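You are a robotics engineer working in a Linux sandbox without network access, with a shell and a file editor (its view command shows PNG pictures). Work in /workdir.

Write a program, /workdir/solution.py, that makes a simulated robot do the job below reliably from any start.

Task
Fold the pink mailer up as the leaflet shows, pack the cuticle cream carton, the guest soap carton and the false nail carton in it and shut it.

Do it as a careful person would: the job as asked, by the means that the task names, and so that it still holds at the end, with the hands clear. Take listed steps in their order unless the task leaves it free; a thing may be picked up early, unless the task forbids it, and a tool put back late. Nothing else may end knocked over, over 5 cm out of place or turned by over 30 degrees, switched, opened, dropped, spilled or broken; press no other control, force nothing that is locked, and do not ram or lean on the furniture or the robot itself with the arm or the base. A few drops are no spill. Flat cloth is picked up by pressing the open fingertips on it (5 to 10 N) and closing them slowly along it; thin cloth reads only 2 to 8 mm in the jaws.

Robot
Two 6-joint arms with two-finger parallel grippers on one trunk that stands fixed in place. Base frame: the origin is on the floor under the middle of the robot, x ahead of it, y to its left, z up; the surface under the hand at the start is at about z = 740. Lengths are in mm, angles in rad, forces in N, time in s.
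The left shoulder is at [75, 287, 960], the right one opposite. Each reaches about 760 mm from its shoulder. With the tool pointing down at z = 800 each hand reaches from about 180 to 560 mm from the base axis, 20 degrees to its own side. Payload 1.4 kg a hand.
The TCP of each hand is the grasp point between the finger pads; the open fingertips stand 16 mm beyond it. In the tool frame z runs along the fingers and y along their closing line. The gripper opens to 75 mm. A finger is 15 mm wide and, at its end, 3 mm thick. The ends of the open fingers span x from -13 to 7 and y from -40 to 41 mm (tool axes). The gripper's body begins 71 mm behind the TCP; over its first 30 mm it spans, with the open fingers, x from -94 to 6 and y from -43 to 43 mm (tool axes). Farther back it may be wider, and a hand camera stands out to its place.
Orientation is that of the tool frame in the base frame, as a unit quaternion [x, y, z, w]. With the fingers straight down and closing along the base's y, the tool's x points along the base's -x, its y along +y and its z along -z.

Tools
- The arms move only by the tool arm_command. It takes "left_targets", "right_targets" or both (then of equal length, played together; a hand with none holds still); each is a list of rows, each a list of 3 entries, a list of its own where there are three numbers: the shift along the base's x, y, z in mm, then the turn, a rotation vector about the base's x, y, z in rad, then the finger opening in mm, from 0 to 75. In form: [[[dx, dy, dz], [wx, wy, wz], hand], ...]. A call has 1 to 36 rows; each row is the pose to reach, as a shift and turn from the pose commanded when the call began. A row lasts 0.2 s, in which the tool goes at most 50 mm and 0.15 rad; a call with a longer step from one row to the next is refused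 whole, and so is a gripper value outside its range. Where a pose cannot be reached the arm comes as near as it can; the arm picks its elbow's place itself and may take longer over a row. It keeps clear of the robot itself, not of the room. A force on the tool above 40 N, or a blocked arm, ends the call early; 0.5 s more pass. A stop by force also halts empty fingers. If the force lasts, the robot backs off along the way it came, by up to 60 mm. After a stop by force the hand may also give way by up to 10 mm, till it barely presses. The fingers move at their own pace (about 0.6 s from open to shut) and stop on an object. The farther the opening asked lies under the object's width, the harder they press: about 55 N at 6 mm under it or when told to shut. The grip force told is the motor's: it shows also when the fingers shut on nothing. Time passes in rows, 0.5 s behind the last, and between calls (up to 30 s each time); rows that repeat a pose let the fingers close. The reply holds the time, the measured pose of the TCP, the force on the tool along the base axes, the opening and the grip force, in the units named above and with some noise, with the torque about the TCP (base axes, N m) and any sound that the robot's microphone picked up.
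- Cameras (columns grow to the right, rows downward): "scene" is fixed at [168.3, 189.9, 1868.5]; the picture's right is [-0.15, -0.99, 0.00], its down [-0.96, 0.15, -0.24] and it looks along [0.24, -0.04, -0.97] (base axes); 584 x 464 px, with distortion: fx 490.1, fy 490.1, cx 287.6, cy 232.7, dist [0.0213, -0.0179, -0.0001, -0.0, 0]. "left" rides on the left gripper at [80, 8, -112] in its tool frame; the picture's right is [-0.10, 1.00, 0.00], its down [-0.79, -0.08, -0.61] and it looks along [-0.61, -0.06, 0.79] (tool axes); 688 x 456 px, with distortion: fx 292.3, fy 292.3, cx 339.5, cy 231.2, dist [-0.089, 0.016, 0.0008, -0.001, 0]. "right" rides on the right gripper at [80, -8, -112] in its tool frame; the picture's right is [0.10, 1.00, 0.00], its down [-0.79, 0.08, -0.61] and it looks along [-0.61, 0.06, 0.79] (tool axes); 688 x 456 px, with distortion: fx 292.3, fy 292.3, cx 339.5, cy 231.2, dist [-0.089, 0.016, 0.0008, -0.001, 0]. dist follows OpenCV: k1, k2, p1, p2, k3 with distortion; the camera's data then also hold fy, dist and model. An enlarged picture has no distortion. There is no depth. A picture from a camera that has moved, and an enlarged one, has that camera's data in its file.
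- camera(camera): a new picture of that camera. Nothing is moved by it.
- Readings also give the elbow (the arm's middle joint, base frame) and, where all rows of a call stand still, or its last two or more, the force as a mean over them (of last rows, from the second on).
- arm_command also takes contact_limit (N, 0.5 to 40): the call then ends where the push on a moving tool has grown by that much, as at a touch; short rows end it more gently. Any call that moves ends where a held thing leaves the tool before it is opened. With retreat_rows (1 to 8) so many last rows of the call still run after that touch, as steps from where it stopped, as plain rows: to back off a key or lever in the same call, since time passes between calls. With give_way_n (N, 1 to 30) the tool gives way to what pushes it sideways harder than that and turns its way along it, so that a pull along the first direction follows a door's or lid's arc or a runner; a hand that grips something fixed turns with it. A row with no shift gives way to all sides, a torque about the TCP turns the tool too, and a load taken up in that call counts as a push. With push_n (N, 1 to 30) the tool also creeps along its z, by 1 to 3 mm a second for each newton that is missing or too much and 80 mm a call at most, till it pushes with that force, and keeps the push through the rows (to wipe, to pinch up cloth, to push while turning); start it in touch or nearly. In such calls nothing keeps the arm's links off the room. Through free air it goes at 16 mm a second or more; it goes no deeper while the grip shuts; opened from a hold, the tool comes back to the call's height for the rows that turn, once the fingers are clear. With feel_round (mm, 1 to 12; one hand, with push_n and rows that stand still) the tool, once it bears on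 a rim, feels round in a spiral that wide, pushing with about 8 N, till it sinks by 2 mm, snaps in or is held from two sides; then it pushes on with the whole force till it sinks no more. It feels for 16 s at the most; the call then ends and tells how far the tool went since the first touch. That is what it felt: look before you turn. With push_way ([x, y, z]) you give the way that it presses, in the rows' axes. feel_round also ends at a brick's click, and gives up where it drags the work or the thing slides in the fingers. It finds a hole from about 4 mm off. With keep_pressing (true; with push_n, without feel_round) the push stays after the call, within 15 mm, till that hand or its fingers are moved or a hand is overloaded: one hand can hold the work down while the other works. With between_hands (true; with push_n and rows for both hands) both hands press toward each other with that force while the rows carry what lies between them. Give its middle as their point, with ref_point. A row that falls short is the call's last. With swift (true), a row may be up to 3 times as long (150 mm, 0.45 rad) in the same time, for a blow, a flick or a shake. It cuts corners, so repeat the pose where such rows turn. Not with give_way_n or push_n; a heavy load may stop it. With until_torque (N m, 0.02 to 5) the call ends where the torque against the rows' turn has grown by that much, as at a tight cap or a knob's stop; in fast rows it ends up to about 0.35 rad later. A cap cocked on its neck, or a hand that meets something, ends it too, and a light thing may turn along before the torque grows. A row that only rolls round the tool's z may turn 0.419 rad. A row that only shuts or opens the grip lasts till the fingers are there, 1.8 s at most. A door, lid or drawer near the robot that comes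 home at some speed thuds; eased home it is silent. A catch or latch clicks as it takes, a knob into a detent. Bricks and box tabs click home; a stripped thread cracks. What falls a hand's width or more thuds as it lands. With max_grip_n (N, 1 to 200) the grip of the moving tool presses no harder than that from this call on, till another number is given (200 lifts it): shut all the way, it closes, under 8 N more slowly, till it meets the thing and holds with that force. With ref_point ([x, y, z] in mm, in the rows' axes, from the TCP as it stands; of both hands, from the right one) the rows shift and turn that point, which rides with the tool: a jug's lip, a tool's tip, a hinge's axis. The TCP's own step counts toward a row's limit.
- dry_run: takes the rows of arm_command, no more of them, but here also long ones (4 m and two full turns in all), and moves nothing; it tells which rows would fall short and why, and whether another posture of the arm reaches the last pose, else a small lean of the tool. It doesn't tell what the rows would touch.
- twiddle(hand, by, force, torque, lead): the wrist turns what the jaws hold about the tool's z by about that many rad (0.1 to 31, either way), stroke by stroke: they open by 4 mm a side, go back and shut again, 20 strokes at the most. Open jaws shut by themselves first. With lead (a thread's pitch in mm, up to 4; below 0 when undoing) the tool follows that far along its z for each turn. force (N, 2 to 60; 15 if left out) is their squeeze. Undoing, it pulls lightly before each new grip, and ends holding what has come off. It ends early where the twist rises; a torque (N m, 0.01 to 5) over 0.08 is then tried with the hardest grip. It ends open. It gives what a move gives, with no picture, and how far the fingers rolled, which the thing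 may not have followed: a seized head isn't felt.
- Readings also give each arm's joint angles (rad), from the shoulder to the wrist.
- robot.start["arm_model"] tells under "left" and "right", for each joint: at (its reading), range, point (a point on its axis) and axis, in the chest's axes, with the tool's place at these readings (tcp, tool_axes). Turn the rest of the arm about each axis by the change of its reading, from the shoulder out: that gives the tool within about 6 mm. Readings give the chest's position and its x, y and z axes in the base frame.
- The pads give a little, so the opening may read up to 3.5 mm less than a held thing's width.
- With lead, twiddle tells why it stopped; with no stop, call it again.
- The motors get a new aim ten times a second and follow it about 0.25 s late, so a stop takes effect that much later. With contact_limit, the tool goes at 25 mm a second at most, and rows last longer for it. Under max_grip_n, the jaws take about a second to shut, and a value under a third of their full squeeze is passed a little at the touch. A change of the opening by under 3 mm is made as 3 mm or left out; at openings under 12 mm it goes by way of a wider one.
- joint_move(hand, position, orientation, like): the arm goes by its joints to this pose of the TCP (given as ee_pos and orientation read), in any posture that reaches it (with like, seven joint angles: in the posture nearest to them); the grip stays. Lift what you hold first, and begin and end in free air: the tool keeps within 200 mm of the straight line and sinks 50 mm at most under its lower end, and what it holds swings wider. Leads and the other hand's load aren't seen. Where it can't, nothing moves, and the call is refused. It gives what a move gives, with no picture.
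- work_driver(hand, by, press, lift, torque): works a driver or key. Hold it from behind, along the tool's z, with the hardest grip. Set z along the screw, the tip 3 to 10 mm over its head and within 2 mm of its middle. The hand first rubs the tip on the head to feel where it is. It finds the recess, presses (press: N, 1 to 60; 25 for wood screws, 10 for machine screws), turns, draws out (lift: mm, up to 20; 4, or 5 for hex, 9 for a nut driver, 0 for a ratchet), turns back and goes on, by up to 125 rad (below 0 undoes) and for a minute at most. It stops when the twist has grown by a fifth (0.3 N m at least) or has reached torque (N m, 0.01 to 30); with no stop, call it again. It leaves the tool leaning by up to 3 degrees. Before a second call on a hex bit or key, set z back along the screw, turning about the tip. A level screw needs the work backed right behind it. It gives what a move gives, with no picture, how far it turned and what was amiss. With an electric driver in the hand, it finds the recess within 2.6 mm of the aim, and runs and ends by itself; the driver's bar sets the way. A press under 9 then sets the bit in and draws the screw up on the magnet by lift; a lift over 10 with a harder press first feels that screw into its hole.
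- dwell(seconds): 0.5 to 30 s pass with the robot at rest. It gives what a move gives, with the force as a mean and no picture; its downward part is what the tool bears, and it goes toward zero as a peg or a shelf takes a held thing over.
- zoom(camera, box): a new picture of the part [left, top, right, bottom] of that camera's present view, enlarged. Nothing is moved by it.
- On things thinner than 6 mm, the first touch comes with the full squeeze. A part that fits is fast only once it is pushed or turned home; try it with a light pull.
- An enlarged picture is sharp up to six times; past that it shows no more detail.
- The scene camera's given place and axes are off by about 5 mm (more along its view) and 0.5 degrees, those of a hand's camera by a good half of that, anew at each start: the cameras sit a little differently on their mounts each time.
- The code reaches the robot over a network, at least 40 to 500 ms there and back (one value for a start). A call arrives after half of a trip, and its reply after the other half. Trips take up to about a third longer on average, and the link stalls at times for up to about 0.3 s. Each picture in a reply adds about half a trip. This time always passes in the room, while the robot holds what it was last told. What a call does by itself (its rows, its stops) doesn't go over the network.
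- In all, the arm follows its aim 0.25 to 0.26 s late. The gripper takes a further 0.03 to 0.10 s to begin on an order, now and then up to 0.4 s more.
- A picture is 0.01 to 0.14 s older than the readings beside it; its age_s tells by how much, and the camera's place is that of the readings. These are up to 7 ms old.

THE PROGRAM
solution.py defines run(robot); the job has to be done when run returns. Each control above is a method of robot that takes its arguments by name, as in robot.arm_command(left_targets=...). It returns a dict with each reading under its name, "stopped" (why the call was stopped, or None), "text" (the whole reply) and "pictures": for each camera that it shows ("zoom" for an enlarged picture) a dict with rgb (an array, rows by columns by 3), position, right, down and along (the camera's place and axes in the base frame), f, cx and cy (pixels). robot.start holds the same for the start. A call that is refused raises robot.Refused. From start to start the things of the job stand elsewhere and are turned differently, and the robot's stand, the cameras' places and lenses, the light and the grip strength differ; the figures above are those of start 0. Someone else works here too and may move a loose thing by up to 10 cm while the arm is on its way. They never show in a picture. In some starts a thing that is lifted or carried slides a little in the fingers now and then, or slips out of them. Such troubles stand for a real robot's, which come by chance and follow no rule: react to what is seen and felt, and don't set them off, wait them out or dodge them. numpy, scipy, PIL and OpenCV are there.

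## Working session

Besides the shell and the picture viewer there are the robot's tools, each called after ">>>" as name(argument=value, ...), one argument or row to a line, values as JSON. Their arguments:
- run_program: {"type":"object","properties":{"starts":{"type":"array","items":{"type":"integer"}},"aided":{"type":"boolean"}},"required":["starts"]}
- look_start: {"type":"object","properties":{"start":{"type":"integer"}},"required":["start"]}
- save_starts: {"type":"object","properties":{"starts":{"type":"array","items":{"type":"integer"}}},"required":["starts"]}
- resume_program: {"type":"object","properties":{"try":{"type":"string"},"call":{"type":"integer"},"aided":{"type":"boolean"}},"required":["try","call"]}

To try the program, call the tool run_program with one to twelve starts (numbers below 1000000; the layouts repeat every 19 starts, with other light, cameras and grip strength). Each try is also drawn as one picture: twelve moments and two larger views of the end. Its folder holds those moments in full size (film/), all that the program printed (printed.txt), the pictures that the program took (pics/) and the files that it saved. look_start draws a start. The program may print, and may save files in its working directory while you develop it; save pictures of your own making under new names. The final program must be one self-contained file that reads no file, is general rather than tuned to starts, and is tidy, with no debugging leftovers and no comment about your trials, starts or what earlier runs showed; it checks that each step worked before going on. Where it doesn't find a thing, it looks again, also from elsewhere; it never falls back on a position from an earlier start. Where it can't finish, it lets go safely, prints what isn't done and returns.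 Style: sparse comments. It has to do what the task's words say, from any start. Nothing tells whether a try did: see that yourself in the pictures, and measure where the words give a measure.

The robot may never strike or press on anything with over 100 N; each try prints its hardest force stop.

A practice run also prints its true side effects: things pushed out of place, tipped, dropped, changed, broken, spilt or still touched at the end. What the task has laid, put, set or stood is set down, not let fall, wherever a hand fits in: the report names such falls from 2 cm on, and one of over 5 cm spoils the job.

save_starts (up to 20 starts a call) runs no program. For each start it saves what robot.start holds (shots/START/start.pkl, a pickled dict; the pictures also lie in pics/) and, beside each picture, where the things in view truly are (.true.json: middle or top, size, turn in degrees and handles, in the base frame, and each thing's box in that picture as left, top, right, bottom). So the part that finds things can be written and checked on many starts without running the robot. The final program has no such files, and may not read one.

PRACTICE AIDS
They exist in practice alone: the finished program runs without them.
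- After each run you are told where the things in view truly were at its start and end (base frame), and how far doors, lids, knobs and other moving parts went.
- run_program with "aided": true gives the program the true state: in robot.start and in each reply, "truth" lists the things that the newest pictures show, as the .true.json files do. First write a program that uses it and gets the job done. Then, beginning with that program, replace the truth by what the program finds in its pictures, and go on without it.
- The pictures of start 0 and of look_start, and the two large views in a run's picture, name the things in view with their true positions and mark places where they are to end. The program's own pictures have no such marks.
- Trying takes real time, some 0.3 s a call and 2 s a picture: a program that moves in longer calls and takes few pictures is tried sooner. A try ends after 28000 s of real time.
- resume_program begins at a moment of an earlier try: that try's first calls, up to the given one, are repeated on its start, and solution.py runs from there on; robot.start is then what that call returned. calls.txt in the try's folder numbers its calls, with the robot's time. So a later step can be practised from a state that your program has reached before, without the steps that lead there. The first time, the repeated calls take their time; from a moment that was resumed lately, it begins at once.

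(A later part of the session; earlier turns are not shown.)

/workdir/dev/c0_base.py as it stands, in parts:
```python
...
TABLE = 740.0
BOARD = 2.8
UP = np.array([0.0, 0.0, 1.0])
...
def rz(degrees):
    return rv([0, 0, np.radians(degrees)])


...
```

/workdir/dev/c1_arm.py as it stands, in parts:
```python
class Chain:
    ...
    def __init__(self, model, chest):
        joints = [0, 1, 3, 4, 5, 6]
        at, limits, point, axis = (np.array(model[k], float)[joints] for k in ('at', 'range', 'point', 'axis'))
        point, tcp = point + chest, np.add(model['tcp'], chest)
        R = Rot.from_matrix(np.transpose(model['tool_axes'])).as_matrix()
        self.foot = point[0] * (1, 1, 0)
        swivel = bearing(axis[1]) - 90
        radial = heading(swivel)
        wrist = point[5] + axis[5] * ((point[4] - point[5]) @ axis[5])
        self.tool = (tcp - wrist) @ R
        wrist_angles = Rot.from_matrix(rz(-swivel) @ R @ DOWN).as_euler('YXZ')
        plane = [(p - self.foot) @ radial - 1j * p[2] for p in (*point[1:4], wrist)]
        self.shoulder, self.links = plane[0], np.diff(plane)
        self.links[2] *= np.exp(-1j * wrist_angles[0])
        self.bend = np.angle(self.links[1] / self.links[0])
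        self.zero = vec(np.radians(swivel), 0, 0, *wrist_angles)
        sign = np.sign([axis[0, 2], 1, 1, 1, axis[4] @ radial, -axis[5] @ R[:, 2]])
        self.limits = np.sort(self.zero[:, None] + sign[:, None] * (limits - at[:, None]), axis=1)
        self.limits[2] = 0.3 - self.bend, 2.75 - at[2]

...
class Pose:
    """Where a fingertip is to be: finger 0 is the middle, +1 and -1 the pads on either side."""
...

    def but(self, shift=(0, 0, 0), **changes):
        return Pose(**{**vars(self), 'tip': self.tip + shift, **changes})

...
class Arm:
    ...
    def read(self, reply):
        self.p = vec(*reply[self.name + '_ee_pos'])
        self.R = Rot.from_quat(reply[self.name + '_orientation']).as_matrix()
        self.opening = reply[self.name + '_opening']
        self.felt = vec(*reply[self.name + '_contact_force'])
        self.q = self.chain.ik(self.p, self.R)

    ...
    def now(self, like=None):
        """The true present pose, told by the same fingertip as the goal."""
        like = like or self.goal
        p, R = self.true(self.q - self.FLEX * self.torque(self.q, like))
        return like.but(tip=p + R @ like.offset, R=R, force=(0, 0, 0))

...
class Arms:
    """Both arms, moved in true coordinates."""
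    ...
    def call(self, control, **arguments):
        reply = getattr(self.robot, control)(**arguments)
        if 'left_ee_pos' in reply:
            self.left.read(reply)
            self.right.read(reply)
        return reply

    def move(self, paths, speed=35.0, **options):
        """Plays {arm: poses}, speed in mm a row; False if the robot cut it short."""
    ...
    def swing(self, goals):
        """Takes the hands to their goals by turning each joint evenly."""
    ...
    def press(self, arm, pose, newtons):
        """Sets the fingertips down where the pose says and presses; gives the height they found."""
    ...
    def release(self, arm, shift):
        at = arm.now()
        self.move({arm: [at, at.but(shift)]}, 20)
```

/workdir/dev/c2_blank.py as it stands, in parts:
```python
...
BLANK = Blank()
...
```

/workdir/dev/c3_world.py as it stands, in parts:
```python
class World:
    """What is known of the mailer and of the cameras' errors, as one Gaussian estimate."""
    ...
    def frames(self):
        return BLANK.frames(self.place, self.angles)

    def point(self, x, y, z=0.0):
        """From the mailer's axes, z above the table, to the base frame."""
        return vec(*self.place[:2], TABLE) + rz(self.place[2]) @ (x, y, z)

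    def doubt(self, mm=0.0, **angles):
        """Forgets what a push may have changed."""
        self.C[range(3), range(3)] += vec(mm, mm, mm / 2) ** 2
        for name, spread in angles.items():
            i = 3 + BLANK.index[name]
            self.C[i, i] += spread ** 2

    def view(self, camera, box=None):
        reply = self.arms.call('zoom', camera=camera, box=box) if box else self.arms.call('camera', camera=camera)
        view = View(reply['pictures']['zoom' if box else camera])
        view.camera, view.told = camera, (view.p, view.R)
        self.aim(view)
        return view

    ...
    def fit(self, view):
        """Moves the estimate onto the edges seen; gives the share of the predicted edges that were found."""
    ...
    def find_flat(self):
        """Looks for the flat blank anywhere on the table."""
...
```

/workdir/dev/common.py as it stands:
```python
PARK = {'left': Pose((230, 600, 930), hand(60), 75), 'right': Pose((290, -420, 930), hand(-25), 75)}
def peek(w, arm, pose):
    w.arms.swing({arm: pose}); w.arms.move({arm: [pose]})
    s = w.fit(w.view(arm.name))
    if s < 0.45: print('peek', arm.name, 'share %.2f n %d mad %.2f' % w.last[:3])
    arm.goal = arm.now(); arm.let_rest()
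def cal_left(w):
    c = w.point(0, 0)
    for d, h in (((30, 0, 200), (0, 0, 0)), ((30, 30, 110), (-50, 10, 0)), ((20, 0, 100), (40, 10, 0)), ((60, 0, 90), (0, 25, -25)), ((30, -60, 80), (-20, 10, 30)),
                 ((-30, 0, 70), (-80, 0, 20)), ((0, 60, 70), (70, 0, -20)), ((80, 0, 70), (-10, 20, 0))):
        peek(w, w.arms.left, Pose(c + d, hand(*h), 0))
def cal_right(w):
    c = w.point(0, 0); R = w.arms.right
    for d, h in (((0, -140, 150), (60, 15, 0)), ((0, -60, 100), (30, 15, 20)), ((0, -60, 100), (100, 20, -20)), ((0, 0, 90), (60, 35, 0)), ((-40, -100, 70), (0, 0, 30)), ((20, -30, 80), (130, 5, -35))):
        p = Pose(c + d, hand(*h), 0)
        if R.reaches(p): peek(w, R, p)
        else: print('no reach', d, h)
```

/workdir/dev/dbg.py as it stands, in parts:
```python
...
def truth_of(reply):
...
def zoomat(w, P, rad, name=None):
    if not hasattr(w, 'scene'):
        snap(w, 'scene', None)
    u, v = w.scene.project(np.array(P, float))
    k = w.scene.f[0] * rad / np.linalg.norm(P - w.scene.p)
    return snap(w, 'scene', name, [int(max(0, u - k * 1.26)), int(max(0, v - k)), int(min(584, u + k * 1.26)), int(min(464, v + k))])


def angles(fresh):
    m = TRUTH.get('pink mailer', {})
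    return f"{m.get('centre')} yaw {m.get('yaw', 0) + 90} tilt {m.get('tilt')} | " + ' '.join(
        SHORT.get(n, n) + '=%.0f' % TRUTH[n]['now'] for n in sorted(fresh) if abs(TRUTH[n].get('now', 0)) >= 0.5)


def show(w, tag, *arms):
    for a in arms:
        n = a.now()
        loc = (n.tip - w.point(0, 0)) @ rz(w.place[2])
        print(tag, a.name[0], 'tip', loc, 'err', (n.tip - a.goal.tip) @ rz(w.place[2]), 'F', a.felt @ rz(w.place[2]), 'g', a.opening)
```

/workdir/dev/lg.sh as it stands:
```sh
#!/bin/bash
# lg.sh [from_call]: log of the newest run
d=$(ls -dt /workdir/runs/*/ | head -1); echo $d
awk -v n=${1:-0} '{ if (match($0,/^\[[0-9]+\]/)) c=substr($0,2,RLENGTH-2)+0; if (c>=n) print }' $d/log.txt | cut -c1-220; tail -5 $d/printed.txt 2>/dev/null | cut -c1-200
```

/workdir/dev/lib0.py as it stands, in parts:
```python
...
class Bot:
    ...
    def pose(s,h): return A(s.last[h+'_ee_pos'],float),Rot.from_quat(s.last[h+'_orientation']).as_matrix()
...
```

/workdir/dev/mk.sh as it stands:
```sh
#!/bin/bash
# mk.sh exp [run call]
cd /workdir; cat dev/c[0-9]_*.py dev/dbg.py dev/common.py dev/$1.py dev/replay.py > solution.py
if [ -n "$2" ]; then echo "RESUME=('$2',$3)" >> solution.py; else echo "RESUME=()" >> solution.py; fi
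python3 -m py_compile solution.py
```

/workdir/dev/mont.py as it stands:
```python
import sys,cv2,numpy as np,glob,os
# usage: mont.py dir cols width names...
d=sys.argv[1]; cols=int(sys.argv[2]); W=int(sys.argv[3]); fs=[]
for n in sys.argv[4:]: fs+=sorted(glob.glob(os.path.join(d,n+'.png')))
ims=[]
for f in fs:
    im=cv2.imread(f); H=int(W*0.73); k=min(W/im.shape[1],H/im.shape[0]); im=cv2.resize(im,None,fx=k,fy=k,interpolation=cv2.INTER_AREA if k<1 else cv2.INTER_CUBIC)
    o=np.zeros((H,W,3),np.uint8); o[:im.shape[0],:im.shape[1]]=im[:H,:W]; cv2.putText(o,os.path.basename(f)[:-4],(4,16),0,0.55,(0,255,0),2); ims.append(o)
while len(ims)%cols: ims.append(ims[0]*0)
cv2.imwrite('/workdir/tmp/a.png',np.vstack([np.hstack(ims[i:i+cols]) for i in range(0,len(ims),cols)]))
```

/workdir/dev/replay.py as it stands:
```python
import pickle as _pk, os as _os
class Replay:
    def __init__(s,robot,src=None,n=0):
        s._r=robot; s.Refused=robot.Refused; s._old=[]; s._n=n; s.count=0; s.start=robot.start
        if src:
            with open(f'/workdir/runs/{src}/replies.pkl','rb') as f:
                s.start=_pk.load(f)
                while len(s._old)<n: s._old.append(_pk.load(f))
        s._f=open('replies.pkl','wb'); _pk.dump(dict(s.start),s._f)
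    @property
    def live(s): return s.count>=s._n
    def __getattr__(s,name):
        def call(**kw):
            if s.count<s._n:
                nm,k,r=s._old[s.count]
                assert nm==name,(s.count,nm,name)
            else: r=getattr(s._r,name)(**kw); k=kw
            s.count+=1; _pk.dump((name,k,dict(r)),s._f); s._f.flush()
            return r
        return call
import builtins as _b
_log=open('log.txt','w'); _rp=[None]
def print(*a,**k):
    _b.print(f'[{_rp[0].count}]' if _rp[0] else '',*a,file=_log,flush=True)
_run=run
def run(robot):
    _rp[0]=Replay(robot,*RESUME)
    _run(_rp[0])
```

```bash
cd /workdir
python3 - <<'E'
p='/workdir/dev/c1_arm.py'
s=open(p).read()
s=s.replace("2.75 - at[2]","2.98 - at[2]")
s=s.replace('''    def but(self''','''    def resting(self):
        """Raised so that the fingertip's lowest corner is at the height given for the tip."""
        sides = [self.finger * 3, 0] if self.finger else [-3 - self.grip / 2, 3 + self.grip / 2]
        return self.but(-UP * min(self.R[2] @ (x, y, 0) for x in (-4, 6) for y in sides))

    def but(self''')
s=s.rstrip()+'''

    def insist(self, arm, way):
        """Pushes on along a way until the fingertip has got as far as its goal."""
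        target = arm.goal.tip
        for _ in range(4):
            short = (target - arm.now().tip) @ way
            if short < 0.7 or (arm.goal.tip - target) @ way > 20:
                break
            self.move({arm: [arm.goal.but(way * min(short, 8))]})
        return short


'''
open(p,'w').write(s)
p='/workdir/dev/c3_world.py'
s=open(p).read()
s=s.replace('''    def doubt(self''','''    def on(self, panel, x, y, z=0.0, **angles):
        """A point of a panel, given as it lies flat, with some hinges at other angles."""
        bent = self.angles.copy()
        for name, angle in angles.items():
            bent[BLANK.index[name]] = angle
        R, t = BLANK.frames(self.place, bent)
        return R[BLANK.index[panel]] @ (x, y, z) + t[BLANK.index[panel]]

    def hand(self, facing=0.0, ahead=0.0, left=0.0):
        return hand(self.place[2] + facing, ahead, left)

    def along(self, x, y, z=0.0):
        return rz(self.place[2]) @ (x, y, z)

    def expect(self, spread, **angles):
        for name, angle in angles.items():
            self.angles[BLANK.index[name]] = angle
        self.doubt(**dict.fromkeys(angles, spread))

    def doubt(self''')
open(p,'w').write(s)
E
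cat >> dev/common.py <<'E'
def unit(v): return v / np.linalg.norm(v)
def go(w, arm, pose, high=0):
    A = w.arms
    if high:
        A.move({arm: [arm.goal.but(tip=(*arm.goal.tip[:2], max(arm.goal.tip[2], TABLE + high)))]})
        A.swing({arm: pose.but(tip=(*pose.tip[:2], max(pose.tip[2], TABLE + high)))}); A.move({arm: [pose]})
    else: A.swing({arm: pose})
def overview(w):
    L = w.arms.left
    go(w, L, Pose(w.point(20, 0, 170), hand(0), 75)); old = w.place.copy(); w.find_flat(); s = w.fit(w.view('left')); print('   flat at', '%.2f' % s, w.place)
    L.goal = L.now()
def shift(w, to):
    A, L = w.arms, w.arms.left
    d = np.r_[np.subtract(to, w.place[:2]), 0]
    on = Pose(w.point(0, 0, BOARD), hand(0), 0)
    go(w, L, on.but(UP * 40)); A.press(L, on, 7); start = L.now().tip
    pull = L.goal.force + unit(d) * 3.5
    A.move({L: [L.goal.but(force=pull), L.goal.but(tip=start + d, force=pull)]}, 10); A.insist(L, unit(d))
    A.release(L, UP * 50)
def turn(w, by):
    A, L = w.arms, w.arms.left
    s = np.sign(by); c = w.point(50, -70); p = w.point(s * (46 + 6), 200); R = w.hand(by * -0.5)
    n = w.along(-s, 0)
    on = Pose(p - n * 10, R, 0)
    go(w, L, on.but(UP * 40)); h = A.press(L, on, 3)
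    path = [L.goal.but(tip=c + rz(a) @ (p - c) + UP * h, R=rz(a) @ R, force=rz(a) @ n * 2.5 - UP * 2.5) for a in np.linspace(0, by, 8)]
    A.move({L: path}, 8); show(w, 'turned', L)
    A.release(L, UP * 50 - rz(by) @ n * 8)
def tell(w, name=None, rad=230):
    f = zoomat(w, w.point(30, 0, 40), rad, name)
    print('   TRUE', angles(f))
def see(w, arm, name=None):
    r = w.arms.call('camera', camera=arm); f = truth_of(r)
    if name: cv2.imwrite(name + '.png', np.ascontiguousarray(r['pictures'][arm]['rgb'][:, :, ::-1]))
    print('   TRUE', angles(f))
def prepare(robot, site=(380, 260, -20)):
    A = Arms(robot); w = World(A); L, R = A.left, A.right
    A.swing({L: PARK['left'], R: PARK['right']})
    w.find_flat(); cal_left(w)
    for _ in range(3):
        if abs(w.place[2] - site[2]) > 2: turn(w, site[2] - w.place[2]); overview(w)
    for _ in range(3):
        if np.linalg.norm(w.place[:2] - site[:2]) > 6: shift(w, site[:2]); overview(w)
    go(w, L, PARK['left']); cal_right(w)
    print('prepared')
    return A, w, L, R
E
cat > dev/e8.py <<'E'
def run(robot):
    A, w, L, R = prepare(robot)
    hold = Pose(w.point(-20, -50, BOARD), w.hand(80, 32, -15), 0).resting()
    go(w, R, hold.but(UP * 40)); print('h', A.press(R, hold, 16)); show(w, 'hold', R)
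    H = w.hand(0, 28, -18)
    on = Pose(w.point(232, 78), H, 75, 1).resting()
    go(w, L, on.but(UP * 40), 120); h = A.press(L, on, 4); print('h', h); show(w, 'on', L)
    lift = UP * (L.goal.tip[2] - TABLE - 1.4)
    push = w.along(0, -2.5)
    path = [L.goal.but(tip=w.on('flap', 232, 71.8) + lift, force=push * 1.4 - UP * 2)]
    path += [L.goal.but(tip=w.on('flap', 232, 71.8, back=a * 0.7, lid=a * 0.4 if a < 25 else 10) + lift, force=push) for a in (0, 1, 3)]
    A.move({L: path}, 2); show(w, 'edge', L, R)
    A.move({L: [L.goal.but(tip=w.on('flap', 232, 71.8, back=a, lid=min(10, a / 2)) + lift) for a in range(5, 46, 5)]}, 10); show(w, 'lifted', L, R)
    see(w, 'left', 'a1')
    A.release(L, w.along(0, 25)); see(w, 'left', 'a2'); tell(w, 'a3')
E
dev/mk.sh e8
```

```text
(no output)
```

>>> run_program(
  starts=[0],
  aided=true,
)

```text
start 0: the program ran to its end; ended at 183 s after 108 calls; force stops 0; side effects: gift is still touched; picture: runs/015_start0/film.png
truly, at the start (base frame, mm): pink mailer middle [381.0, 204.0, 741.0], turned -89.0 degrees; cuticle cream carton middle [433.0, -132.0, 753.0], turned 134.0 degrees; pink mailer top [385.0, 204.0, 743.0], turned -89.0 degrees; guest soap carton middle [389.0, -173.0, 752.0], turned 134.0 degrees; false nail carton middle [344.0, -216.0, 752.0], turned 134.0 degrees; gift tray middle [389.0, -173.0, 746.0], turned 134.0 degrees; pink mailer right front ear middle [301.0, 95.0, 741.0], turned to -0.0 degrees (shut 90.0, open 0.0); pink mailer right inner wall middle [384.0, 15.0, 741.0], turned to -0.0 degrees (shut 90.0, open 0.0); pink mailer front wall middle [299.0, 202.0, 741.0], turned to 0.0 degrees (shut 90.0, open 0.0); pink mailer right outer wall middle [383.0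, 84.0, 741.0], turned to -0.0 degrees (shut 90.0, open 0.0); pink mailer right wall top middle [383.0, 49.0, 741.0], turned to -0.0 degrees (shut 90.0, open 0.0); pink mailer right back ear middle [464.0, 97.0, 741.0], turned to 0.0 degrees (shut 90.0, open 0.0); pink mailer left front ear middle [298.0, 310.0, 741.0], turned to -0.0 degrees (shut 90.0, open 0.0); pink mailer back wall middle [464.0, 205.0, 741.0], turned to -0.0 degrees (shut 90.0, open 0.0); pink mailer left outer wall middle [379.0, 324.0, 741.0], turned to -0.0 degrees (shut 90.0, open 0.0); pink mailer left wall top middle [379.0, 358.0, 741.0], turned to -0.0 degrees (shut 90.0, open 0.0)
truly, at the end (base frame, mm): pink mailer middle [381.0, 255.0, 741.0], turned -112.0 degrees; cuticle cream carton middle [433.0, -132.0, 753.0], turned 134.0 degrees; pink mailer top [384.0, 254.0, 743.0], turned -112.0 degrees; guest soap carton middle [389.0, -173.0, 752.0], turned 134.0 degrees; false nail carton middle [344.0, -216.0, 752.0], turned 134.0 degrees; pink mailer right outer wall middle [336.0, 144.0, 742.0], turned to 0.0 degrees (shut 90.0, open 0.0); pink mailer right front ear middle [265.0, 186.0, 742.0], turned to 0.0 degrees (shut 90.0, open 0.0); pink mailer front wall middle [304.0, 286.0, 742.0], turned to 0.0 degrees (shut 90.0, open 0.0); pink mailer right wall top middle [322.0, 112.0, 742.0], turned to -0.0 degrees (shut 90.0, open 0.0); pink mailer right back ear middle [416.0, 125.0, 742.0], turned to 0.0 degrees (shut 90.0, open 0.0); pink mailer back wall middle [458.0, 224.0, 741.0], turned to -0.0 degrees (shut 90.0, open 0.0); pink mailer right inner wall middle [310.0, 80.0, 742.0], turned to -0.0 degrees (shut 90.0, open 0.0); pink mailer left lid wing middle [571.0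, 286.0, 742.0], turned to 0.0 degrees (shut 90.0, open 0.0); pink mailer lid middle [533.0, 193.0, 742.0], turned to 0.1 degrees (shut 90.0, open 0.0); pink mailer left front ear middle [346.0, 385.0, 742.0], turned to 0.0 degrees (shut 90.0, open 0.0); pink mailer left back ear middle [497.0, 324.0, 742.0], turned to 0.0 degrees (shut 90.0, open 0.0)
truly, parts that move: pink mailer right front ear turns from 90 (shut) to 0 (open) degrees: -0 at the start, -0 to -0 on the way, 0 at the end; pink mailer right inner wall turns from 90 (shut) to 0 (open) degrees: -0 at the start, -0 to -0 on the way, -0 at the end; pink mailer front wall turns from 90 (shut) to 0 (open) degrees: 0 at the start, 0 to 0 on the way, 0 at the end; pink mailer right outer wall turns from 90 (shut) to 0 (open) degrees: -0 at the start, -0 to -0 on the way, 0 at the end; pink mailer right wall top turns from 90 (shut) to 0 (open) degrees: -0 at the start, -0 to -0 on the way, -0 at the end; pink mailer right back ear turns from 90 (shut) to 0 (open) degrees: 0 at the start, 0 to 0 on the way, 0 at the end; pink mailer left front ear turns from 90 (shut) to 0 (open) degrees: -0 at the start, -0 to -0 on the way, 0 at the end; pink mailer back wall turns from 90 (shut) to 0 (open) degrees: -0 at the start, -0 to -0 on the way, -0 at the end
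```

```bash
cd /workdir && dev/lg.sh; python3 dev/mont.py $(ls -dt runs/*/ | head -1) 3 560 'a?'
```

```text
/workdir/runs/015_start0/
[37] turned l tip [ 59.8 214.5   0.2] err [ 6.8 -4.1 -0.1] F [-3.5 -1.   1.8] g 0.0
[41]    flat at 0.71 [423.8 218.5 -19.8]
[55]    flat at 0.70 [391.6 246.6 -20.7]
[70]    flat at 0.73 [382.2 257.  -21. ]
[71] no reach (0, -140, 150) (60, 15, 0)
[71] no reach (0, -60, 100) (30, 15, 20)
[74] no reach (0, 0, 90) (60, 35, 0)
[80] prepared
[90] h -1.8468757169391665
[90] hold r tip [-22.1 -51.9   4.9] err [-2.1 -1.9  0.1] F [-2.6 -5.4 22.9] g 0.0
[101] h 0.169815267300919
[101] on l tip [230.1  75.5   3.7] err [-1.9 -2.5 -0.1] F [ 1.7  1.9 10.7] g 74.9
[102] edge l tip [230.9  63.1  10.9] err [-0.9 -8.7 -2. ] F [ 6.6  2.7 -1.6] g 74.9
[102] edge r tip [-21.7 -51.9   4.8] err [-1.7 -1.9  0. ] F [-2.3 -3.7 23.9] g 0.0
[103] lifted l tip [162.9  61.4 140.9] err [ -0.5 -10.4  -3.7] F [ 5.5  0.8 -0.4] g 74.9
[103] lifted r tip [-21.7 -51.9   4.8] err [-1.7 -1.9  0. ] F [-2.7 -4.1 22.8] g 0.0
[104]    TRUE [381.0, 255.0, 741.0] yaw -22.0 tilt 0 | 
[106]    TRUE [381.0, 255.0, 741.0] yaw -22.0 tilt 0 | 
[108]    TRUE [381.0, 255.0, 741.0] yaw -22.0 tilt 0 | 
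```

View /workdir/tmp/a.png

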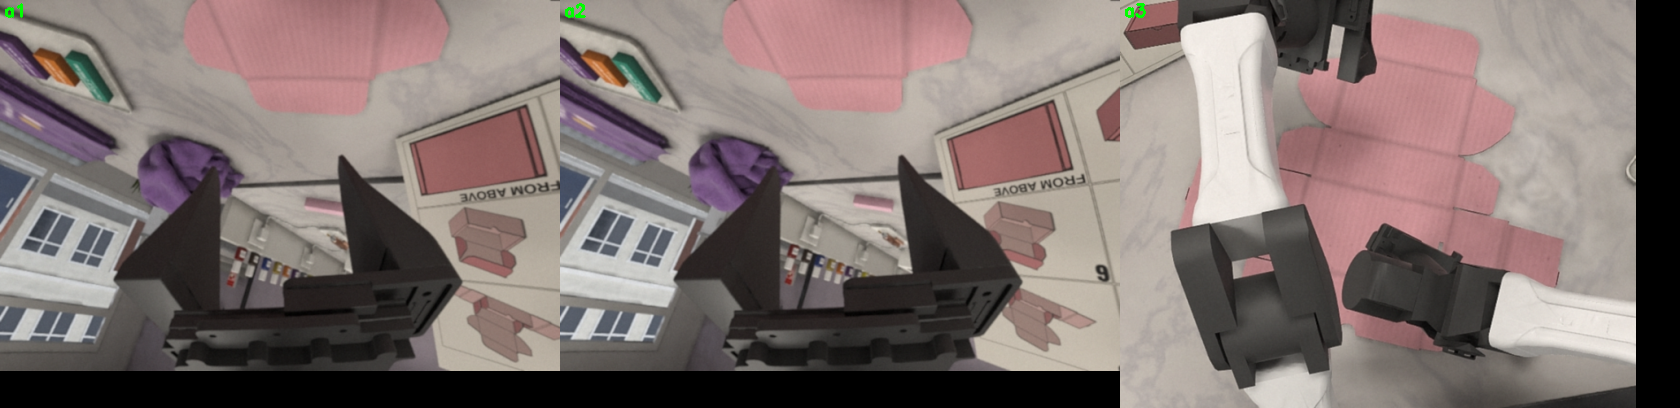

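```bash
cd /workdir && cat > dev/e8.py <<'E'
def run(robot):
    A, w, L, R = prepare(robot)
    hold = Pose(w.point(-20, -50, BOARD), w.hand(80, 32, -15), 0).resting()
    go(w, R, hold.but(UP * 40)); print('h', A.press(R, hold, 16)); show(w, 'hold', R)
    H = w.hand(0, 28, -18)
    on = Pose(w.point(232, 78), H, 75, 1).resting()
    go(w, L, on.but(UP * 40), 120); h = A.press(L, on, 4); print('h', h); show(w, 'on', L)
    lift = UP * (L.goal.tip[2] - TABLE - 1.4)
    push = w.along(0, -2.5)
    g = L.goal.but(tip=w.on('flap', 232, 71.8) + lift, force=push)
    see(w, 'left', 'a0')
    for dz in (-1, 0, .7, 1.4, 2.1, 2.8, 3.5, 4.2, 5, 6, 8, 10):
        A.move({L: [g.but(UP * dz)]}, 2); show(w, 'dz %.1f' % dz, L)
    see(w, 'left', 'a1')
E
dev/mk.sh e8 015_start0 101; sed -n 99,103p runs/015_start0/calls.txt | cut -c1-150
```

```text
99 168.8 s arm_command
100 170.4 s arm_command
101 171.4 s arm_command
102 174.4 s arm_command
103 179.4 s arm_command
```

>>> resume_program(
  try="015_start0",
  call=101,
  aided=true,
)

```text
start 0: the program ran to its end; ended at 188 s after 14 calls; force stops 0; side effects: gift is still touched; gift flap is still touched; picture: runs/016_start0/film.png
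truly, at the start (base frame, mm): pink mailer middle [381.0, 204.0, 741.0], turned -89.0 degrees; cuticle cream carton middle [433.0, -132.0, 753.0], turned 134.0 degrees; pink mailer top [385.0, 204.0, 743.0], turned -89.0 degrees; guest soap carton middle [389.0, -173.0, 752.0], turned 134.0 degrees; false nail carton middle [344.0, -216.0, 752.0], turned 134.0 degrees; gift tray middle [389.0, -173.0, 746.0], turned 134.0 degrees; pink mailer right front ear middle [301.0, 95.0, 741.0], turned to -0.0 degrees (shut 90.0, open 0.0); pink mailer right inner wall middle [384.0, 15.0, 741.0], turned to -0.0 degrees (shut 90.0, open 0.0); pink mailer front wall middle [299.0, 202.0, 741.0], turned to 0.0 degrees (shut 90.0, open 0.0); pink mailer right outer wall middle [383.0, 84.0, 741.0], turned to -0.0 degrees (shut 90.0, open 0.0); pink mailer right wall top middle [383.0, 49.0, 741.0], turned to -0.0 degrees (shut 90.0, open 0.0); pink mailer right back ear middle [464.0, 97.0, 741.0], turned to 0.0 degrees (shut 90.0, open 0.0); pink mailer left front ear middle [298.0, 310.0, 741.0], turned to -0.0 degrees (shut 90.0, open 0.0); pink mailer back wall middle [464.0, 205.0, 741.0], turned to -0.0 degrees (shut 90.0, open 0.0); pink mailer left outer wall middle [379.0, 324.0, 741.0], turned to -0.0 degrees (shut 90.0, open 0.0); pink mailer left wall top middle [379.0, 358.0, 741.0], turned to -0.0 degrees (shut 90.0, open 0.0)
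truly, at the end (base frame, mm): pink mailer middle [381.0, 255.0, 741.0], turned -112.0 degrees; cuticle cream carton middle [433.0, -132.0, 753.0], turned 134.0 degrees; pink mailer top [385.0, 254.0, 743.0], turned -112.0 degrees; guest soap carton middle [389.0, -173.0, 752.0], turned 134.0 degrees; false nail carton middle [344.0, -216.0, 752.0], turned 134.0 degrees; pink mailer tuck flap middle [605.0, 164.0, 748.0], turned to 0.0 degrees (shut 90.0, open 0.0); pink mailer right outer wall middle [336.0, 144.0, 742.0], turned to 0.0 degrees (shut 90.0, open 0.0); pink mailer lid middle [533.0, 193.0, 745.0], turned to 0.8 degrees (shut 90.0, open 0.0); pink mailer right front ear middle [265.0, 186.0, 742.0], turned to 0.0 degrees (shut 90.0, open 0.0); pink mailer left lid wing middle [571.0, 286.0, 745.0], turned to 0.0 degrees (shut 90.0, open 0.0); pink mailer front wall middle [304.0, 286.0, 742.0], turned to 0.0 degrees (shut 90.0, open 0.0); pink mailer right wall top middle [322.0, 112.0, 742.0], turned to -0.0 degrees (shut 90.0, open 0.0); pink mailer right back ear middle [416.0, 125.0, 742.0], turned to 0.0 degrees (shut 90.0, open 0.0); pink mailer back wall middle [458.0, 224.0, 742.0], turned to 1.5 degrees (shut 90.0, open 0.0); pink mailer right inner wall middle [310.0, 80.0, 742.0], turned to -0.0 degrees (shut 90.0, open 0.0); pink mailer left back ear middle [497.0, 324.0, 742.0], turned to 0.0 degrees (shut 90.0, open 0.0)
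truly, parts that move: pink mailer right front ear turns from 90 (shut) to 0 (open) degrees: -0 at the start, -0 to -0 on the way, 0 at the end; pink mailer right inner wall turns from 90 (shut) to 0 (open) degrees: -0 at the start, -0 to -0 on the way, -0 at the end; pink mailer front wall turns from 90 (shut) to 0 (open) degrees: 0 at the start, 0 to 0 on the way, 0 at the end; pink mailer right outer wall turns from 90 (shut) to 0 (open) degrees: -0 at the start, -0 to -0 on the way, 0 at the end; pink mailer right wall top turns from 90 (shut) to 0 (open) degrees: -0 at the start, -0 to -0 on the way, -0 at the end; pink mailer right back ear turns from 90 (shut) to 0 (open) degrees: 0 at the start, 0 to 0 on the way, 0 at the end; pink mailer left front ear turns from 90 (shut) to 0 (open) degrees: -0 at the start, -0 to -0 on the way, 0 at the end; pink mailer back wall turns from 90 (shut) to 0 (open) degrees: -0 at the start, -0 to 1.5 on the way, 1.5 at the end
```

```bash
cd /workdir && dev/lg.sh 101; python3 dev/mont.py $(ls -dt runs/*/ | head -1) 2 688 'a?'
```

```text
/workdir/runs/016_start0/
[101] h 0.169815267300919
[101] on l tip [230.1  75.5   3.7] err [-1.9 -2.5 -0.1] F [ 1.7  1.9 10.7] g 74.9
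[102]    TRUE [380.0, 256.0, 741.0] yaw -21.0 tilt 0 | 
[103] dz -1.0 l tip [231.1  70.1   2.9] err [-0.9 -1.7  0.1] F [-3.6  0.3  0.2] g 74.9
[104] dz 0.0 l tip [232.2  69.    3.4] err [ 0.2 -2.8 -0.4] F [3.9 2.7 0.8] g 74.9
[105] dz 0.7 l tip [232.4  69.    3.2] err [ 0.4 -2.8 -1.3] F [ 6.5  4.  -1.2] g 74.9
[106] dz 1.4 l tip [232.4  68.8   3.7] err [ 0.4 -3.  -1.5] F [-3.  -0.7 -0.6] g 74.9
[107] dz 2.1 l tip [232.5  68.7   4.6] err [ 0.5 -3.1 -1.3] F [-2.9  0.4 -1.5] g 74.9
[108] dz 2.8 l tip [232.7  68.5   4.9] err [ 0.7 -3.3 -1.7] F [-2.6  1.2 -0.8] g 74.9
[109] dz 3.5 l tip [232.7  68.7   5.4] err [ 0.7 -3.1 -1.9] F [-2.8  0.9 -0.5] g 74.9
[110] dz 4.2 l tip [232.9  68.4   5.8] err [ 0.9 -3.4 -2.2] F [-0.8  0.  -1.7] g 74.9
[111] dz 5.0 l tip [232.8  68.3   6.6] err [ 0.8 -3.5 -2.2] F [ 6.6  3.5 -2. ] g 74.9
[112] dz 6.0 l tip [232.8  68.2   6.7] err [ 0.8 -3.6 -3.1] F [ 6.9  4.1 -2.7] g 74.9
[113] dz 8.0 l tip [233.1  68.    7.9] err [ 1.1 -3.8 -3.9] F [-1.1  1.2 -2.4] g 74.9
[114] dz 10.0 l tip [233.2  68.1   9.9] err [ 1.2 -3.7 -3.9] F [ 1.2  1.6 -2.7] g 74.9
[115]    TRUE [381.0, 255.0, 741.0] yaw -22.0 tilt 0 | back=2 lid=1
```

```bash
cd /workdir && cat >> dev/common.py <<'E'
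def pry(w, arm, panel, edge, inward, R, finger, bends, push=2.5, high=120):
    A = w.arms; n = w.along(*inward)
    on = Pose(w.point(*edge) - n * 5, R, 75, finger).resting()
    go(w, arm, on.but(UP * 40), high); A.press(arm, on, 3); show(w, 'on', arm)
    lift = UP * (arm.goal.tip[2] - TABLE - BOARD / 2)
    at = arm.goal.but(tip=w.on(panel, *edge) + lift, force=n * push)
    for dz in (-1, -0.3, 0.4, 1.1):
        A.move({arm: [at.but(UP * dz)] * 2}); show(w, 'slide', arm)
        if (arm.now().tip - at.tip) @ n > -1: break
    path = []
    for share in (0.01, 0.03, 0.1, 0.2, 0.4, 0.6, 0.8, 1):
        b = {k: v * share for k, v in bends.items()}
        p = w.on(panel, *edge, **b)
        path.append(at.but(tip=p + lift, force=(w.on(panel, *np.add(edge, inward), **b) - p) * push))
    A.move({arm: path}, 8); show(w, 'lifted', arm)
E
cat > dev/e8.py <<'E'
def run(robot):
    A, w, L, R = prepare(robot)
    hold = Pose(w.point(-20, -50, BOARD), w.hand(80, 32, -15), 0).resting()
    go(w, R, hold.but(UP * 40)); print('h', A.press(R, hold, 16)); show(w, 'hold', R)
    pry(w, L, 'flap', (232, 71.8), (0, -1), w.hand(0, 28, -18), 1, dict(back=50, lid=10))
    see(w, 'left', 'a1'); see(w, 'right', 'a2')
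    A.release(L, w.along(0, 25)); see(w, 'left', 'a3');  see(w, 'right', 'a4'); tell(w, 'a5')
E
dev/mk.sh e8 015_start0 90
```

```text
(no output)
```

>>> resume_program(
  try="015_start0",
  call=90,
  aided=true,
)

```text
start 0: the program ran to its end; ended at 185 s after 19 calls; force stops 0; side effects: gift is still touched; picture: runs/017_start0/film.png
truly, at the start (base frame, mm): pink mailer middle [381.0, 204.0, 741.0], turned -89.0 degrees; cuticle cream carton middle [433.0, -132.0, 753.0], turned 134.0 degrees; pink mailer top [385.0, 204.0, 743.0], turned -89.0 degrees; guest soap carton middle [389.0, -173.0, 752.0], turned 134.0 degrees; false nail carton middle [344.0, -216.0, 752.0], turned 134.0 degrees; gift tray middle [389.0, -173.0, 746.0], turned 134.0 degrees; pink mailer right front ear middle [301.0, 95.0, 741.0], turned to -0.0 degrees (shut 90.0, open 0.0); pink mailer right inner wall middle [384.0, 15.0, 741.0], turned to -0.0 degrees (shut 90.0, open 0.0); pink mailer front wall middle [299.0, 202.0, 741.0], turned to 0.0 degrees (shut 90.0, open 0.0); pink mailer right outer wall middle [383.0, 84.0, 741.0], turned to -0.0 degrees (shut 90.0, open 0.0); pink mailer right wall top middle [383.0, 49.0, 741.0], turned to -0.0 degrees (shut 90.0, open 0.0); pink mailer right back ear middle [464.0, 97.0, 741.0], turned to 0.0 degrees (shut 90.0, open 0.0); pink mailer left front ear middle [298.0, 310.0, 741.0], turned to -0.0 degrees (shut 90.0, open 0.0); pink mailer back wall middle [464.0, 205.0, 741.0], turned to -0.0 degrees (shut 90.0, open 0.0); pink mailer left outer wall middle [379.0, 324.0, 741.0], turned to -0.0 degrees (shut 90.0, open 0.0); pink mailer left wall top middle [379.0, 358.0, 741.0], turned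 to -0.0 degrees (shut 90.0, open 0.0)
truly, at the end (base frame, mm): pink mailer middle [380.0, 256.0, 741.0], turned -112.0 degrees; cuticle cream carton middle [433.0, -132.0, 753.0], turned 134.0 degrees; pink mailer top [384.0, 254.0, 743.0], turned -112.0 degrees; guest soap carton middle [389.0, -173.0, 752.0], turned 134.0 degrees; false nail carton middle [344.0, -216.0, 752.0], turned 134.0 degrees; pink mailer right outer wall middle [336.0, 144.0, 741.0], turned to 0.0 degrees (shut 90.0, open 0.0); pink mailer right front ear middle [265.0, 186.0, 742.0], turned to 0.0 degrees (shut 90.0, open 0.0); pink mailer front wall middle [304.0, 286.0, 742.0], turned to 0.0 degrees (shut 90.0, open 0.0); pink mailer right wall top middle [323.0, 112.0, 742.0], turned to -0.0 degrees (shut 90.0, open 0.0); pink mailer right back ear middle [416.0, 125.0, 742.0], turned to 0.0 degrees (shut 90.0, open 0.0); pink mailer back wall middle [458.0, 225.0, 742.0], turned to 0.0 degrees (shut 90.0, open 0.0); pink mailer right inner wall middle [310.0, 80.0, 742.0], turned to -0.0 degrees (shut 90.0, open 0.0); pink mailer left front ear middle [344.0, 386.0, 742.0], turned to 0.0 degrees (shut 90.0, open 0.0); pink mailer left lid wing middle [570.0, 288.0, 742.0], turned to 0.0 degrees (shut 90.0, open 0.0); pink mailer left outer wall middle [425.0, 367.0, 742.0], turned to 0.0 degrees (shut 90.0, open 0.0); pink mailer lid middle [533.0, 195.0, 742.0], turned to -0.0 degrees (shut 90.0, open 0.0)
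truly, parts that move: pink mailer right front ear turns from 90 (shut) to 0 (open) degrees: -0 at the start, -0 to -0 on the way, 0 at the end; pink mailer right inner wall turns from 90 (shut) to 0 (open) degrees: -0 at the start, -0 to -0 on the way, -0 at the end; pink mailer front wall turns from 90 (shut) to 0 (open) degrees: 0 at the start, 0 to 0 on the way, 0 at the end; pink mailer right outer wall turns from 90 (shut) to 0 (open) degrees: -0 at the start, -0 to -0 on the way, 0 at the end; pink mailer right wall top turns from 90 (shut) to 0 (open) degrees: -0 at the start, -0 to -0 on the way, -0 at the end; pink mailer right back ear turns from 90 (shut) to 0 (open) degrees: 0 at the start, 0 to 0 on the way, 0 at the end; pink mailer left front ear turns from 90 (shut) to 0 (open) degrees: -0 at the start, -0 to -0 on the way, 0 at the end; pink mailer back wall turns from 90 (shut) to 0 (open) degrees: -0 at the start, -0 to -0 on the way, 0 at the end
```

```bash
cd /workdir && dev/lg.sh 91; python3 dev/mont.py $(ls -dt runs/*/ | head -1) 3 500 'a?'
```

```text
/workdir/runs/017_start0/
[100] on l tip [229.6  76.6   4.1] err [-2.4 -0.2 -0.6] F [2.8 1.8 8.5] g 74.9
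[101] slide l tip [230.5  70.    3.3] err [-1.5 -1.8 -0.4] F [2.  3.  0.9] g 74.9
[102] lifted l tip [149.8  62.8 150.8] err [-1.  -9.  -3.8] F [ 4.5  2.2 -0.8] g 74.9
[103]    TRUE [380.0, 256.0, 741.0] yaw -22.0 tilt 0 | 
[104]    TRUE [380.0, 256.0, 741.0] yaw -22.0 tilt 0 | 
[106]    TRUE [380.0, 256.0, 741.0] yaw -22.0 tilt 0 | 
[107]    TRUE [380.0, 256.0, 741.0] yaw -22.0 tilt 0 | 
[109]    TRUE [380.0, 256.0, 741.0] yaw -22.0 tilt 0 | 
```

View /workdir/tmp/a.png

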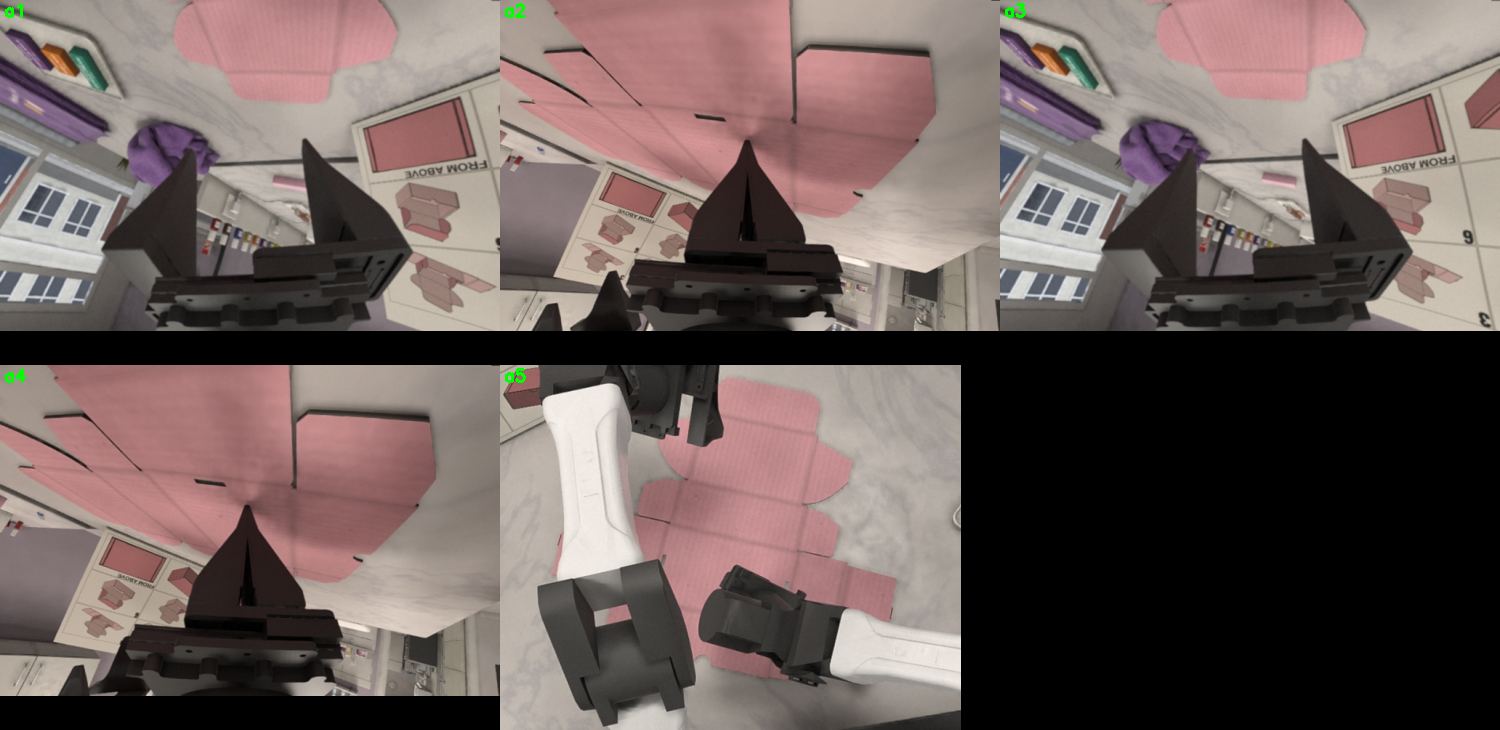

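```bash
cd /workdir && cat > dev/e9.py <<'E'
def run(robot):
    A, w, L, R = prepare(robot)
    hold = Pose(w.point(-20, -50, BOARD), w.hand(80, 32, -15), 0).resting()
    go(w, R, hold.but(UP * 40)); print('h', A.press(R, hold, 16)); show(w, 'hold', R)
    first = True
    for lean, push, speed, dwell in ((18, 2.5, 3, 3), (18, 4.5, 8, 0), (18, 4.5, 8, 3), (8, 2.5, 8, 3), (8, 4.5, 8, 3), (8, 4.5, 20, 3), (0, 4.5, 8, 3), (30, 4.5, 8, 3), (18, 2.5, 8, 3)):
        panel, edge, arm = 'flap', (232, 71.8), L; n = w.along(0, -1)
        on = Pose(w.point(*edge) - n * 5, w.hand(0, 28, -lean), 75, 1).resting()
        go(w, arm, on.but(UP * 70), 120 if first else 0); first = False
        A.move({L: [L.goal]}); w.doubt(4); s = w.fit(w.view('left')); L.goal = L.now()
        n = w.along(0, -1); on = Pose(w.point(*edge) - n * 5, w.hand(0, 28, -lean), 75, 1).resting()
        A.press(arm, on, 3)
        lift = UP * (arm.goal.tip[2] - TABLE - BOARD / 2)
        at = arm.goal.but(tip=w.on(panel, *edge) + lift, force=n * push)
        A.move({arm: [at.but(UP * -1)] * 2 + [at] * dwell}); y0 = (L.now().tip - at.tip) @ n
        A.move({arm: [at.but(tip=w.on(panel, *edge, back=8, lid=4) + lift)]}, speed); y1 = (L.now().tip - at.tip) @ n
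        f = zoomat(w, w.point(200, -20, 0), 90)
        print(lean, push, speed, dwell, 'yaw %.1f s %.2f y %.1f %.1f' % (w.place[2], s, y0, y1), angles(f))
        A.release(L, -n * 15 + UP * 10)
E
dev/mk.sh e9 015_start0 90
```

```text
(no output)
```

>>> resume_program(
  try="015_start0",
  call=90,
  aided=true,
)

```text
start 0: the program crashed; ended at 286 s after 106 calls; force stops 0; side effects: gift is still touched; picture: runs/018_start0/film.png
truly, at the start (base frame, mm): pink mailer middle [381.0, 204.0, 741.0], turned -89.0 degrees; cuticle cream carton middle [433.0, -132.0, 753.0], turned 134.0 degrees; pink mailer top [385.0, 204.0, 743.0], turned -89.0 degrees; guest soap carton middle [389.0, -173.0, 752.0], turned 134.0 degrees; false nail carton middle [344.0, -216.0, 752.0], turned 134.0 degrees; gift tray middle [389.0, -173.0, 746.0], turned 134.0 degrees; pink mailer right front ear middle [301.0, 95.0, 741.0], turned to -0.0 degrees (shut 90.0, open 0.0); pink mailer right inner wall middle [384.0, 15.0, 741.0], turned to -0.0 degrees (shut 90.0, open 0.0); pink mailer front wall middle [299.0, 202.0, 741.0], turned to 0.0 degrees (shut 90.0, open 0.0); pink mailer right outer wall middle [383.0, 84.0, 741.0], turned to -0.0 degrees (shut 90.0, open 0.0); pink mailer right wall top middle [383.0, 49.0, 741.0], turned to -0.0 degrees (shut 90.0, open 0.0); pink mailer right back ear middle [464.0, 97.0, 741.0], turned to 0.0 degrees (shut 90.0, open 0.0); pink mailer left front ear middle [298.0, 310.0, 741.0], turned to -0.0 degrees (shut 90.0, open 0.0); pink mailer back wall middle [464.0, 205.0, 741.0], turned to -0.0 degrees (shut 90.0, open 0.0); pink mailer left outer wall middle [379.0, 324.0, 741.0], turned to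 -0.0 degrees (shut 90.0, open 0.0); pink mailer left wall top middle [379.0, 358.0, 741.0], turned to -0.0 degrees (shut 90.0, open 0.0)
truly, at the end (base frame, mm): pink mailer middle [390.0, 247.0, 741.0], turned -120.0 degrees; cuticle cream carton middle [433.0, -132.0, 753.0], turned 134.0 degrees; pink mailer top [393.0, 245.0, 743.0], turned -120.0 degrees; guest soap carton middle [389.0, -173.0, 752.0], turned 134.0 degrees; false nail carton middle [344.0, -216.0, 752.0], turned 134.0 degrees; pink mailer right outer wall middle [330.0, 143.0, 742.0], turned to 0.0 degrees (shut 90.0, open 0.0); pink mailer right front ear middle [265.0, 194.0, 742.0], turned to 0.0 degrees (shut 90.0, open 0.0); pink mailer tuck flap middle [600.0, 127.0, 742.0], turned to 0.1 degrees (shut 90.0, open 0.0); pink mailer front wall middle [318.0, 288.0, 742.0], turned to 0.0 degrees (shut 90.0, open 0.0); pink mailer right wall top middle [313.0, 113.0, 742.0], turned to -0.0 degrees (shut 90.0, open 0.0); pink mailer lid middle [532.0, 166.0, 742.0], turned to -0.0 degrees (shut 90.0, open 0.0); pink mailer left lid wing middle [582.0, 253.0, 742.0], turned to 0.2 degrees (shut 90.0, open 0.0); pink mailer right back ear middle [407.0, 113.0, 742.0], turned to 0.0 degrees (shut 90.0, open 0.0); pink mailer back wall middle [462.0, 206.0, 742.0], turned to 0.0 degrees (shut 90.0, open 0.0); pink mailer right inner wall middle [296.0, 83.0, 742.0], turned to -0.0 degrees (shut 90.0, open 0.0); pink mailer right lid wing middle [483.0, 79.0, 742.0], turned to 0.2 degrees (shut 90.0, open 0.0)
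truly, parts that move: pink mailer right front ear turns from 90 (shut) to 0 (open) degrees: -0 at the start, -0 to -0 on the way, 0 at the end; pink mailer right inner wall turns from 90 (shut) to 0 (open) degrees: -0 at the start, -0 to -0 on the way, -0 at the end; pink mailer front wall turns from 90 (shut) to 0 (open) degrees: 0 at the start, 0 to 0 on the way, 0 at the end; pink mailer right outer wall turns from 90 (shut) to 0 (open) degrees: -0 at the start, -0 to -0 on the way, 0 at the end; pink mailer right wall top turns from 90 (shut) to 0 (open) degrees: -0 at the start, -0 to -0 on the way, -0 at the end; pink mailer right back ear turns from 90 (shut) to 0 (open) degrees: 0 at the start, 0 to 0 on the way, 0 at the end; pink mailer left front ear turns from 90 (shut) to 0 (open) degrees: -0 at the start, -0 to -0 on the way, 0 at the end; pink mailer back wall turns from 90 (shut) to 0 (open) degrees: -0 at the start, -0 to 7.1 on the way, 0 at the end
Traceback (most recent call last):
  File "solution.py", line 793, in run
    _run(_rp[0])
    ~~~~^^^^^^^^
  File "solution.py", line 755, in run
    go(w, arm, on.but(UP * 70), 120 if first else 0); first = False
    ~~^^^^^^^^^^^^^^^^^^^^^^^^^^^^^^^^^^^^^^^^^^^^^^
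  File "solution.py", line 692, in go
    else: A.swing({arm: pose})
          ~~~~~~~^^^^^^^^^^^^^
  File "solution.py", line 266, in swing
    return self.move(paths, 45)
           ~~~~~~~~~^^^^^^^^^^^
  File "solution.py", line 244, in move
    raise Failed(f'the {arm.name} hand cannot reach {pose.tip.round()}')
<run_path>.Failed: the left hand cannot reach [632. 207. 814.]
```

```bash
cd /workdir && dev/lg.sh 91
```

```text
/workdir/runs/018_start0/
[107] 18 2.5 3 3 yaw -20.9 s 1.00 y 6.1 8.3 [380.0, 256.0, 741.0] yaw -22.0 tilt 0 | 
[122] 18 4.5 8 0 yaw -21.5 s 1.00 y 4.6 16.1 [382.0, 254.0, 741.0] yaw -23.0 tilt 0 | 
[137] 18 4.5 8 3 yaw -22.8 s 1.00 y 5.6 14.6 [383.0, 253.0, 741.0] yaw -24.0 tilt 0 | 
[152] 8 2.5 8 3 yaw -24.1 s 1.00 y 2.2 7.3 [384.0, 253.0, 741.0] yaw -25.0 tilt 0 | 
[166] 8 4.5 8 3 yaw -24.4 s 1.00 y 7.9 9.2 [386.0, 251.0, 741.0] yaw -26.0 tilt 0 | back=7 lid=5
[181] 8 4.5 20 3 yaw -26.4 s 1.00 y 8.3 13.9 [388.0, 248.0, 741.0] yaw -28.0 tilt 0 | 
[195] 0 4.5 8 3 yaw -28.2 s 1.00 y 6.6 14.1 [390.0, 247.0, 741.0] yaw -30.0 tilt 0 | 
    return self.move(paths, 45)
           ~~~~~~~~~^^^^^^^^^^^
  File "solution.py", line 244, in move
    raise Failed(f'the {arm.name} hand cannot reach {pose.tip.round()}')
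<run_path>.Failed: the left hand cannot reach [632. 207. 814.]
```

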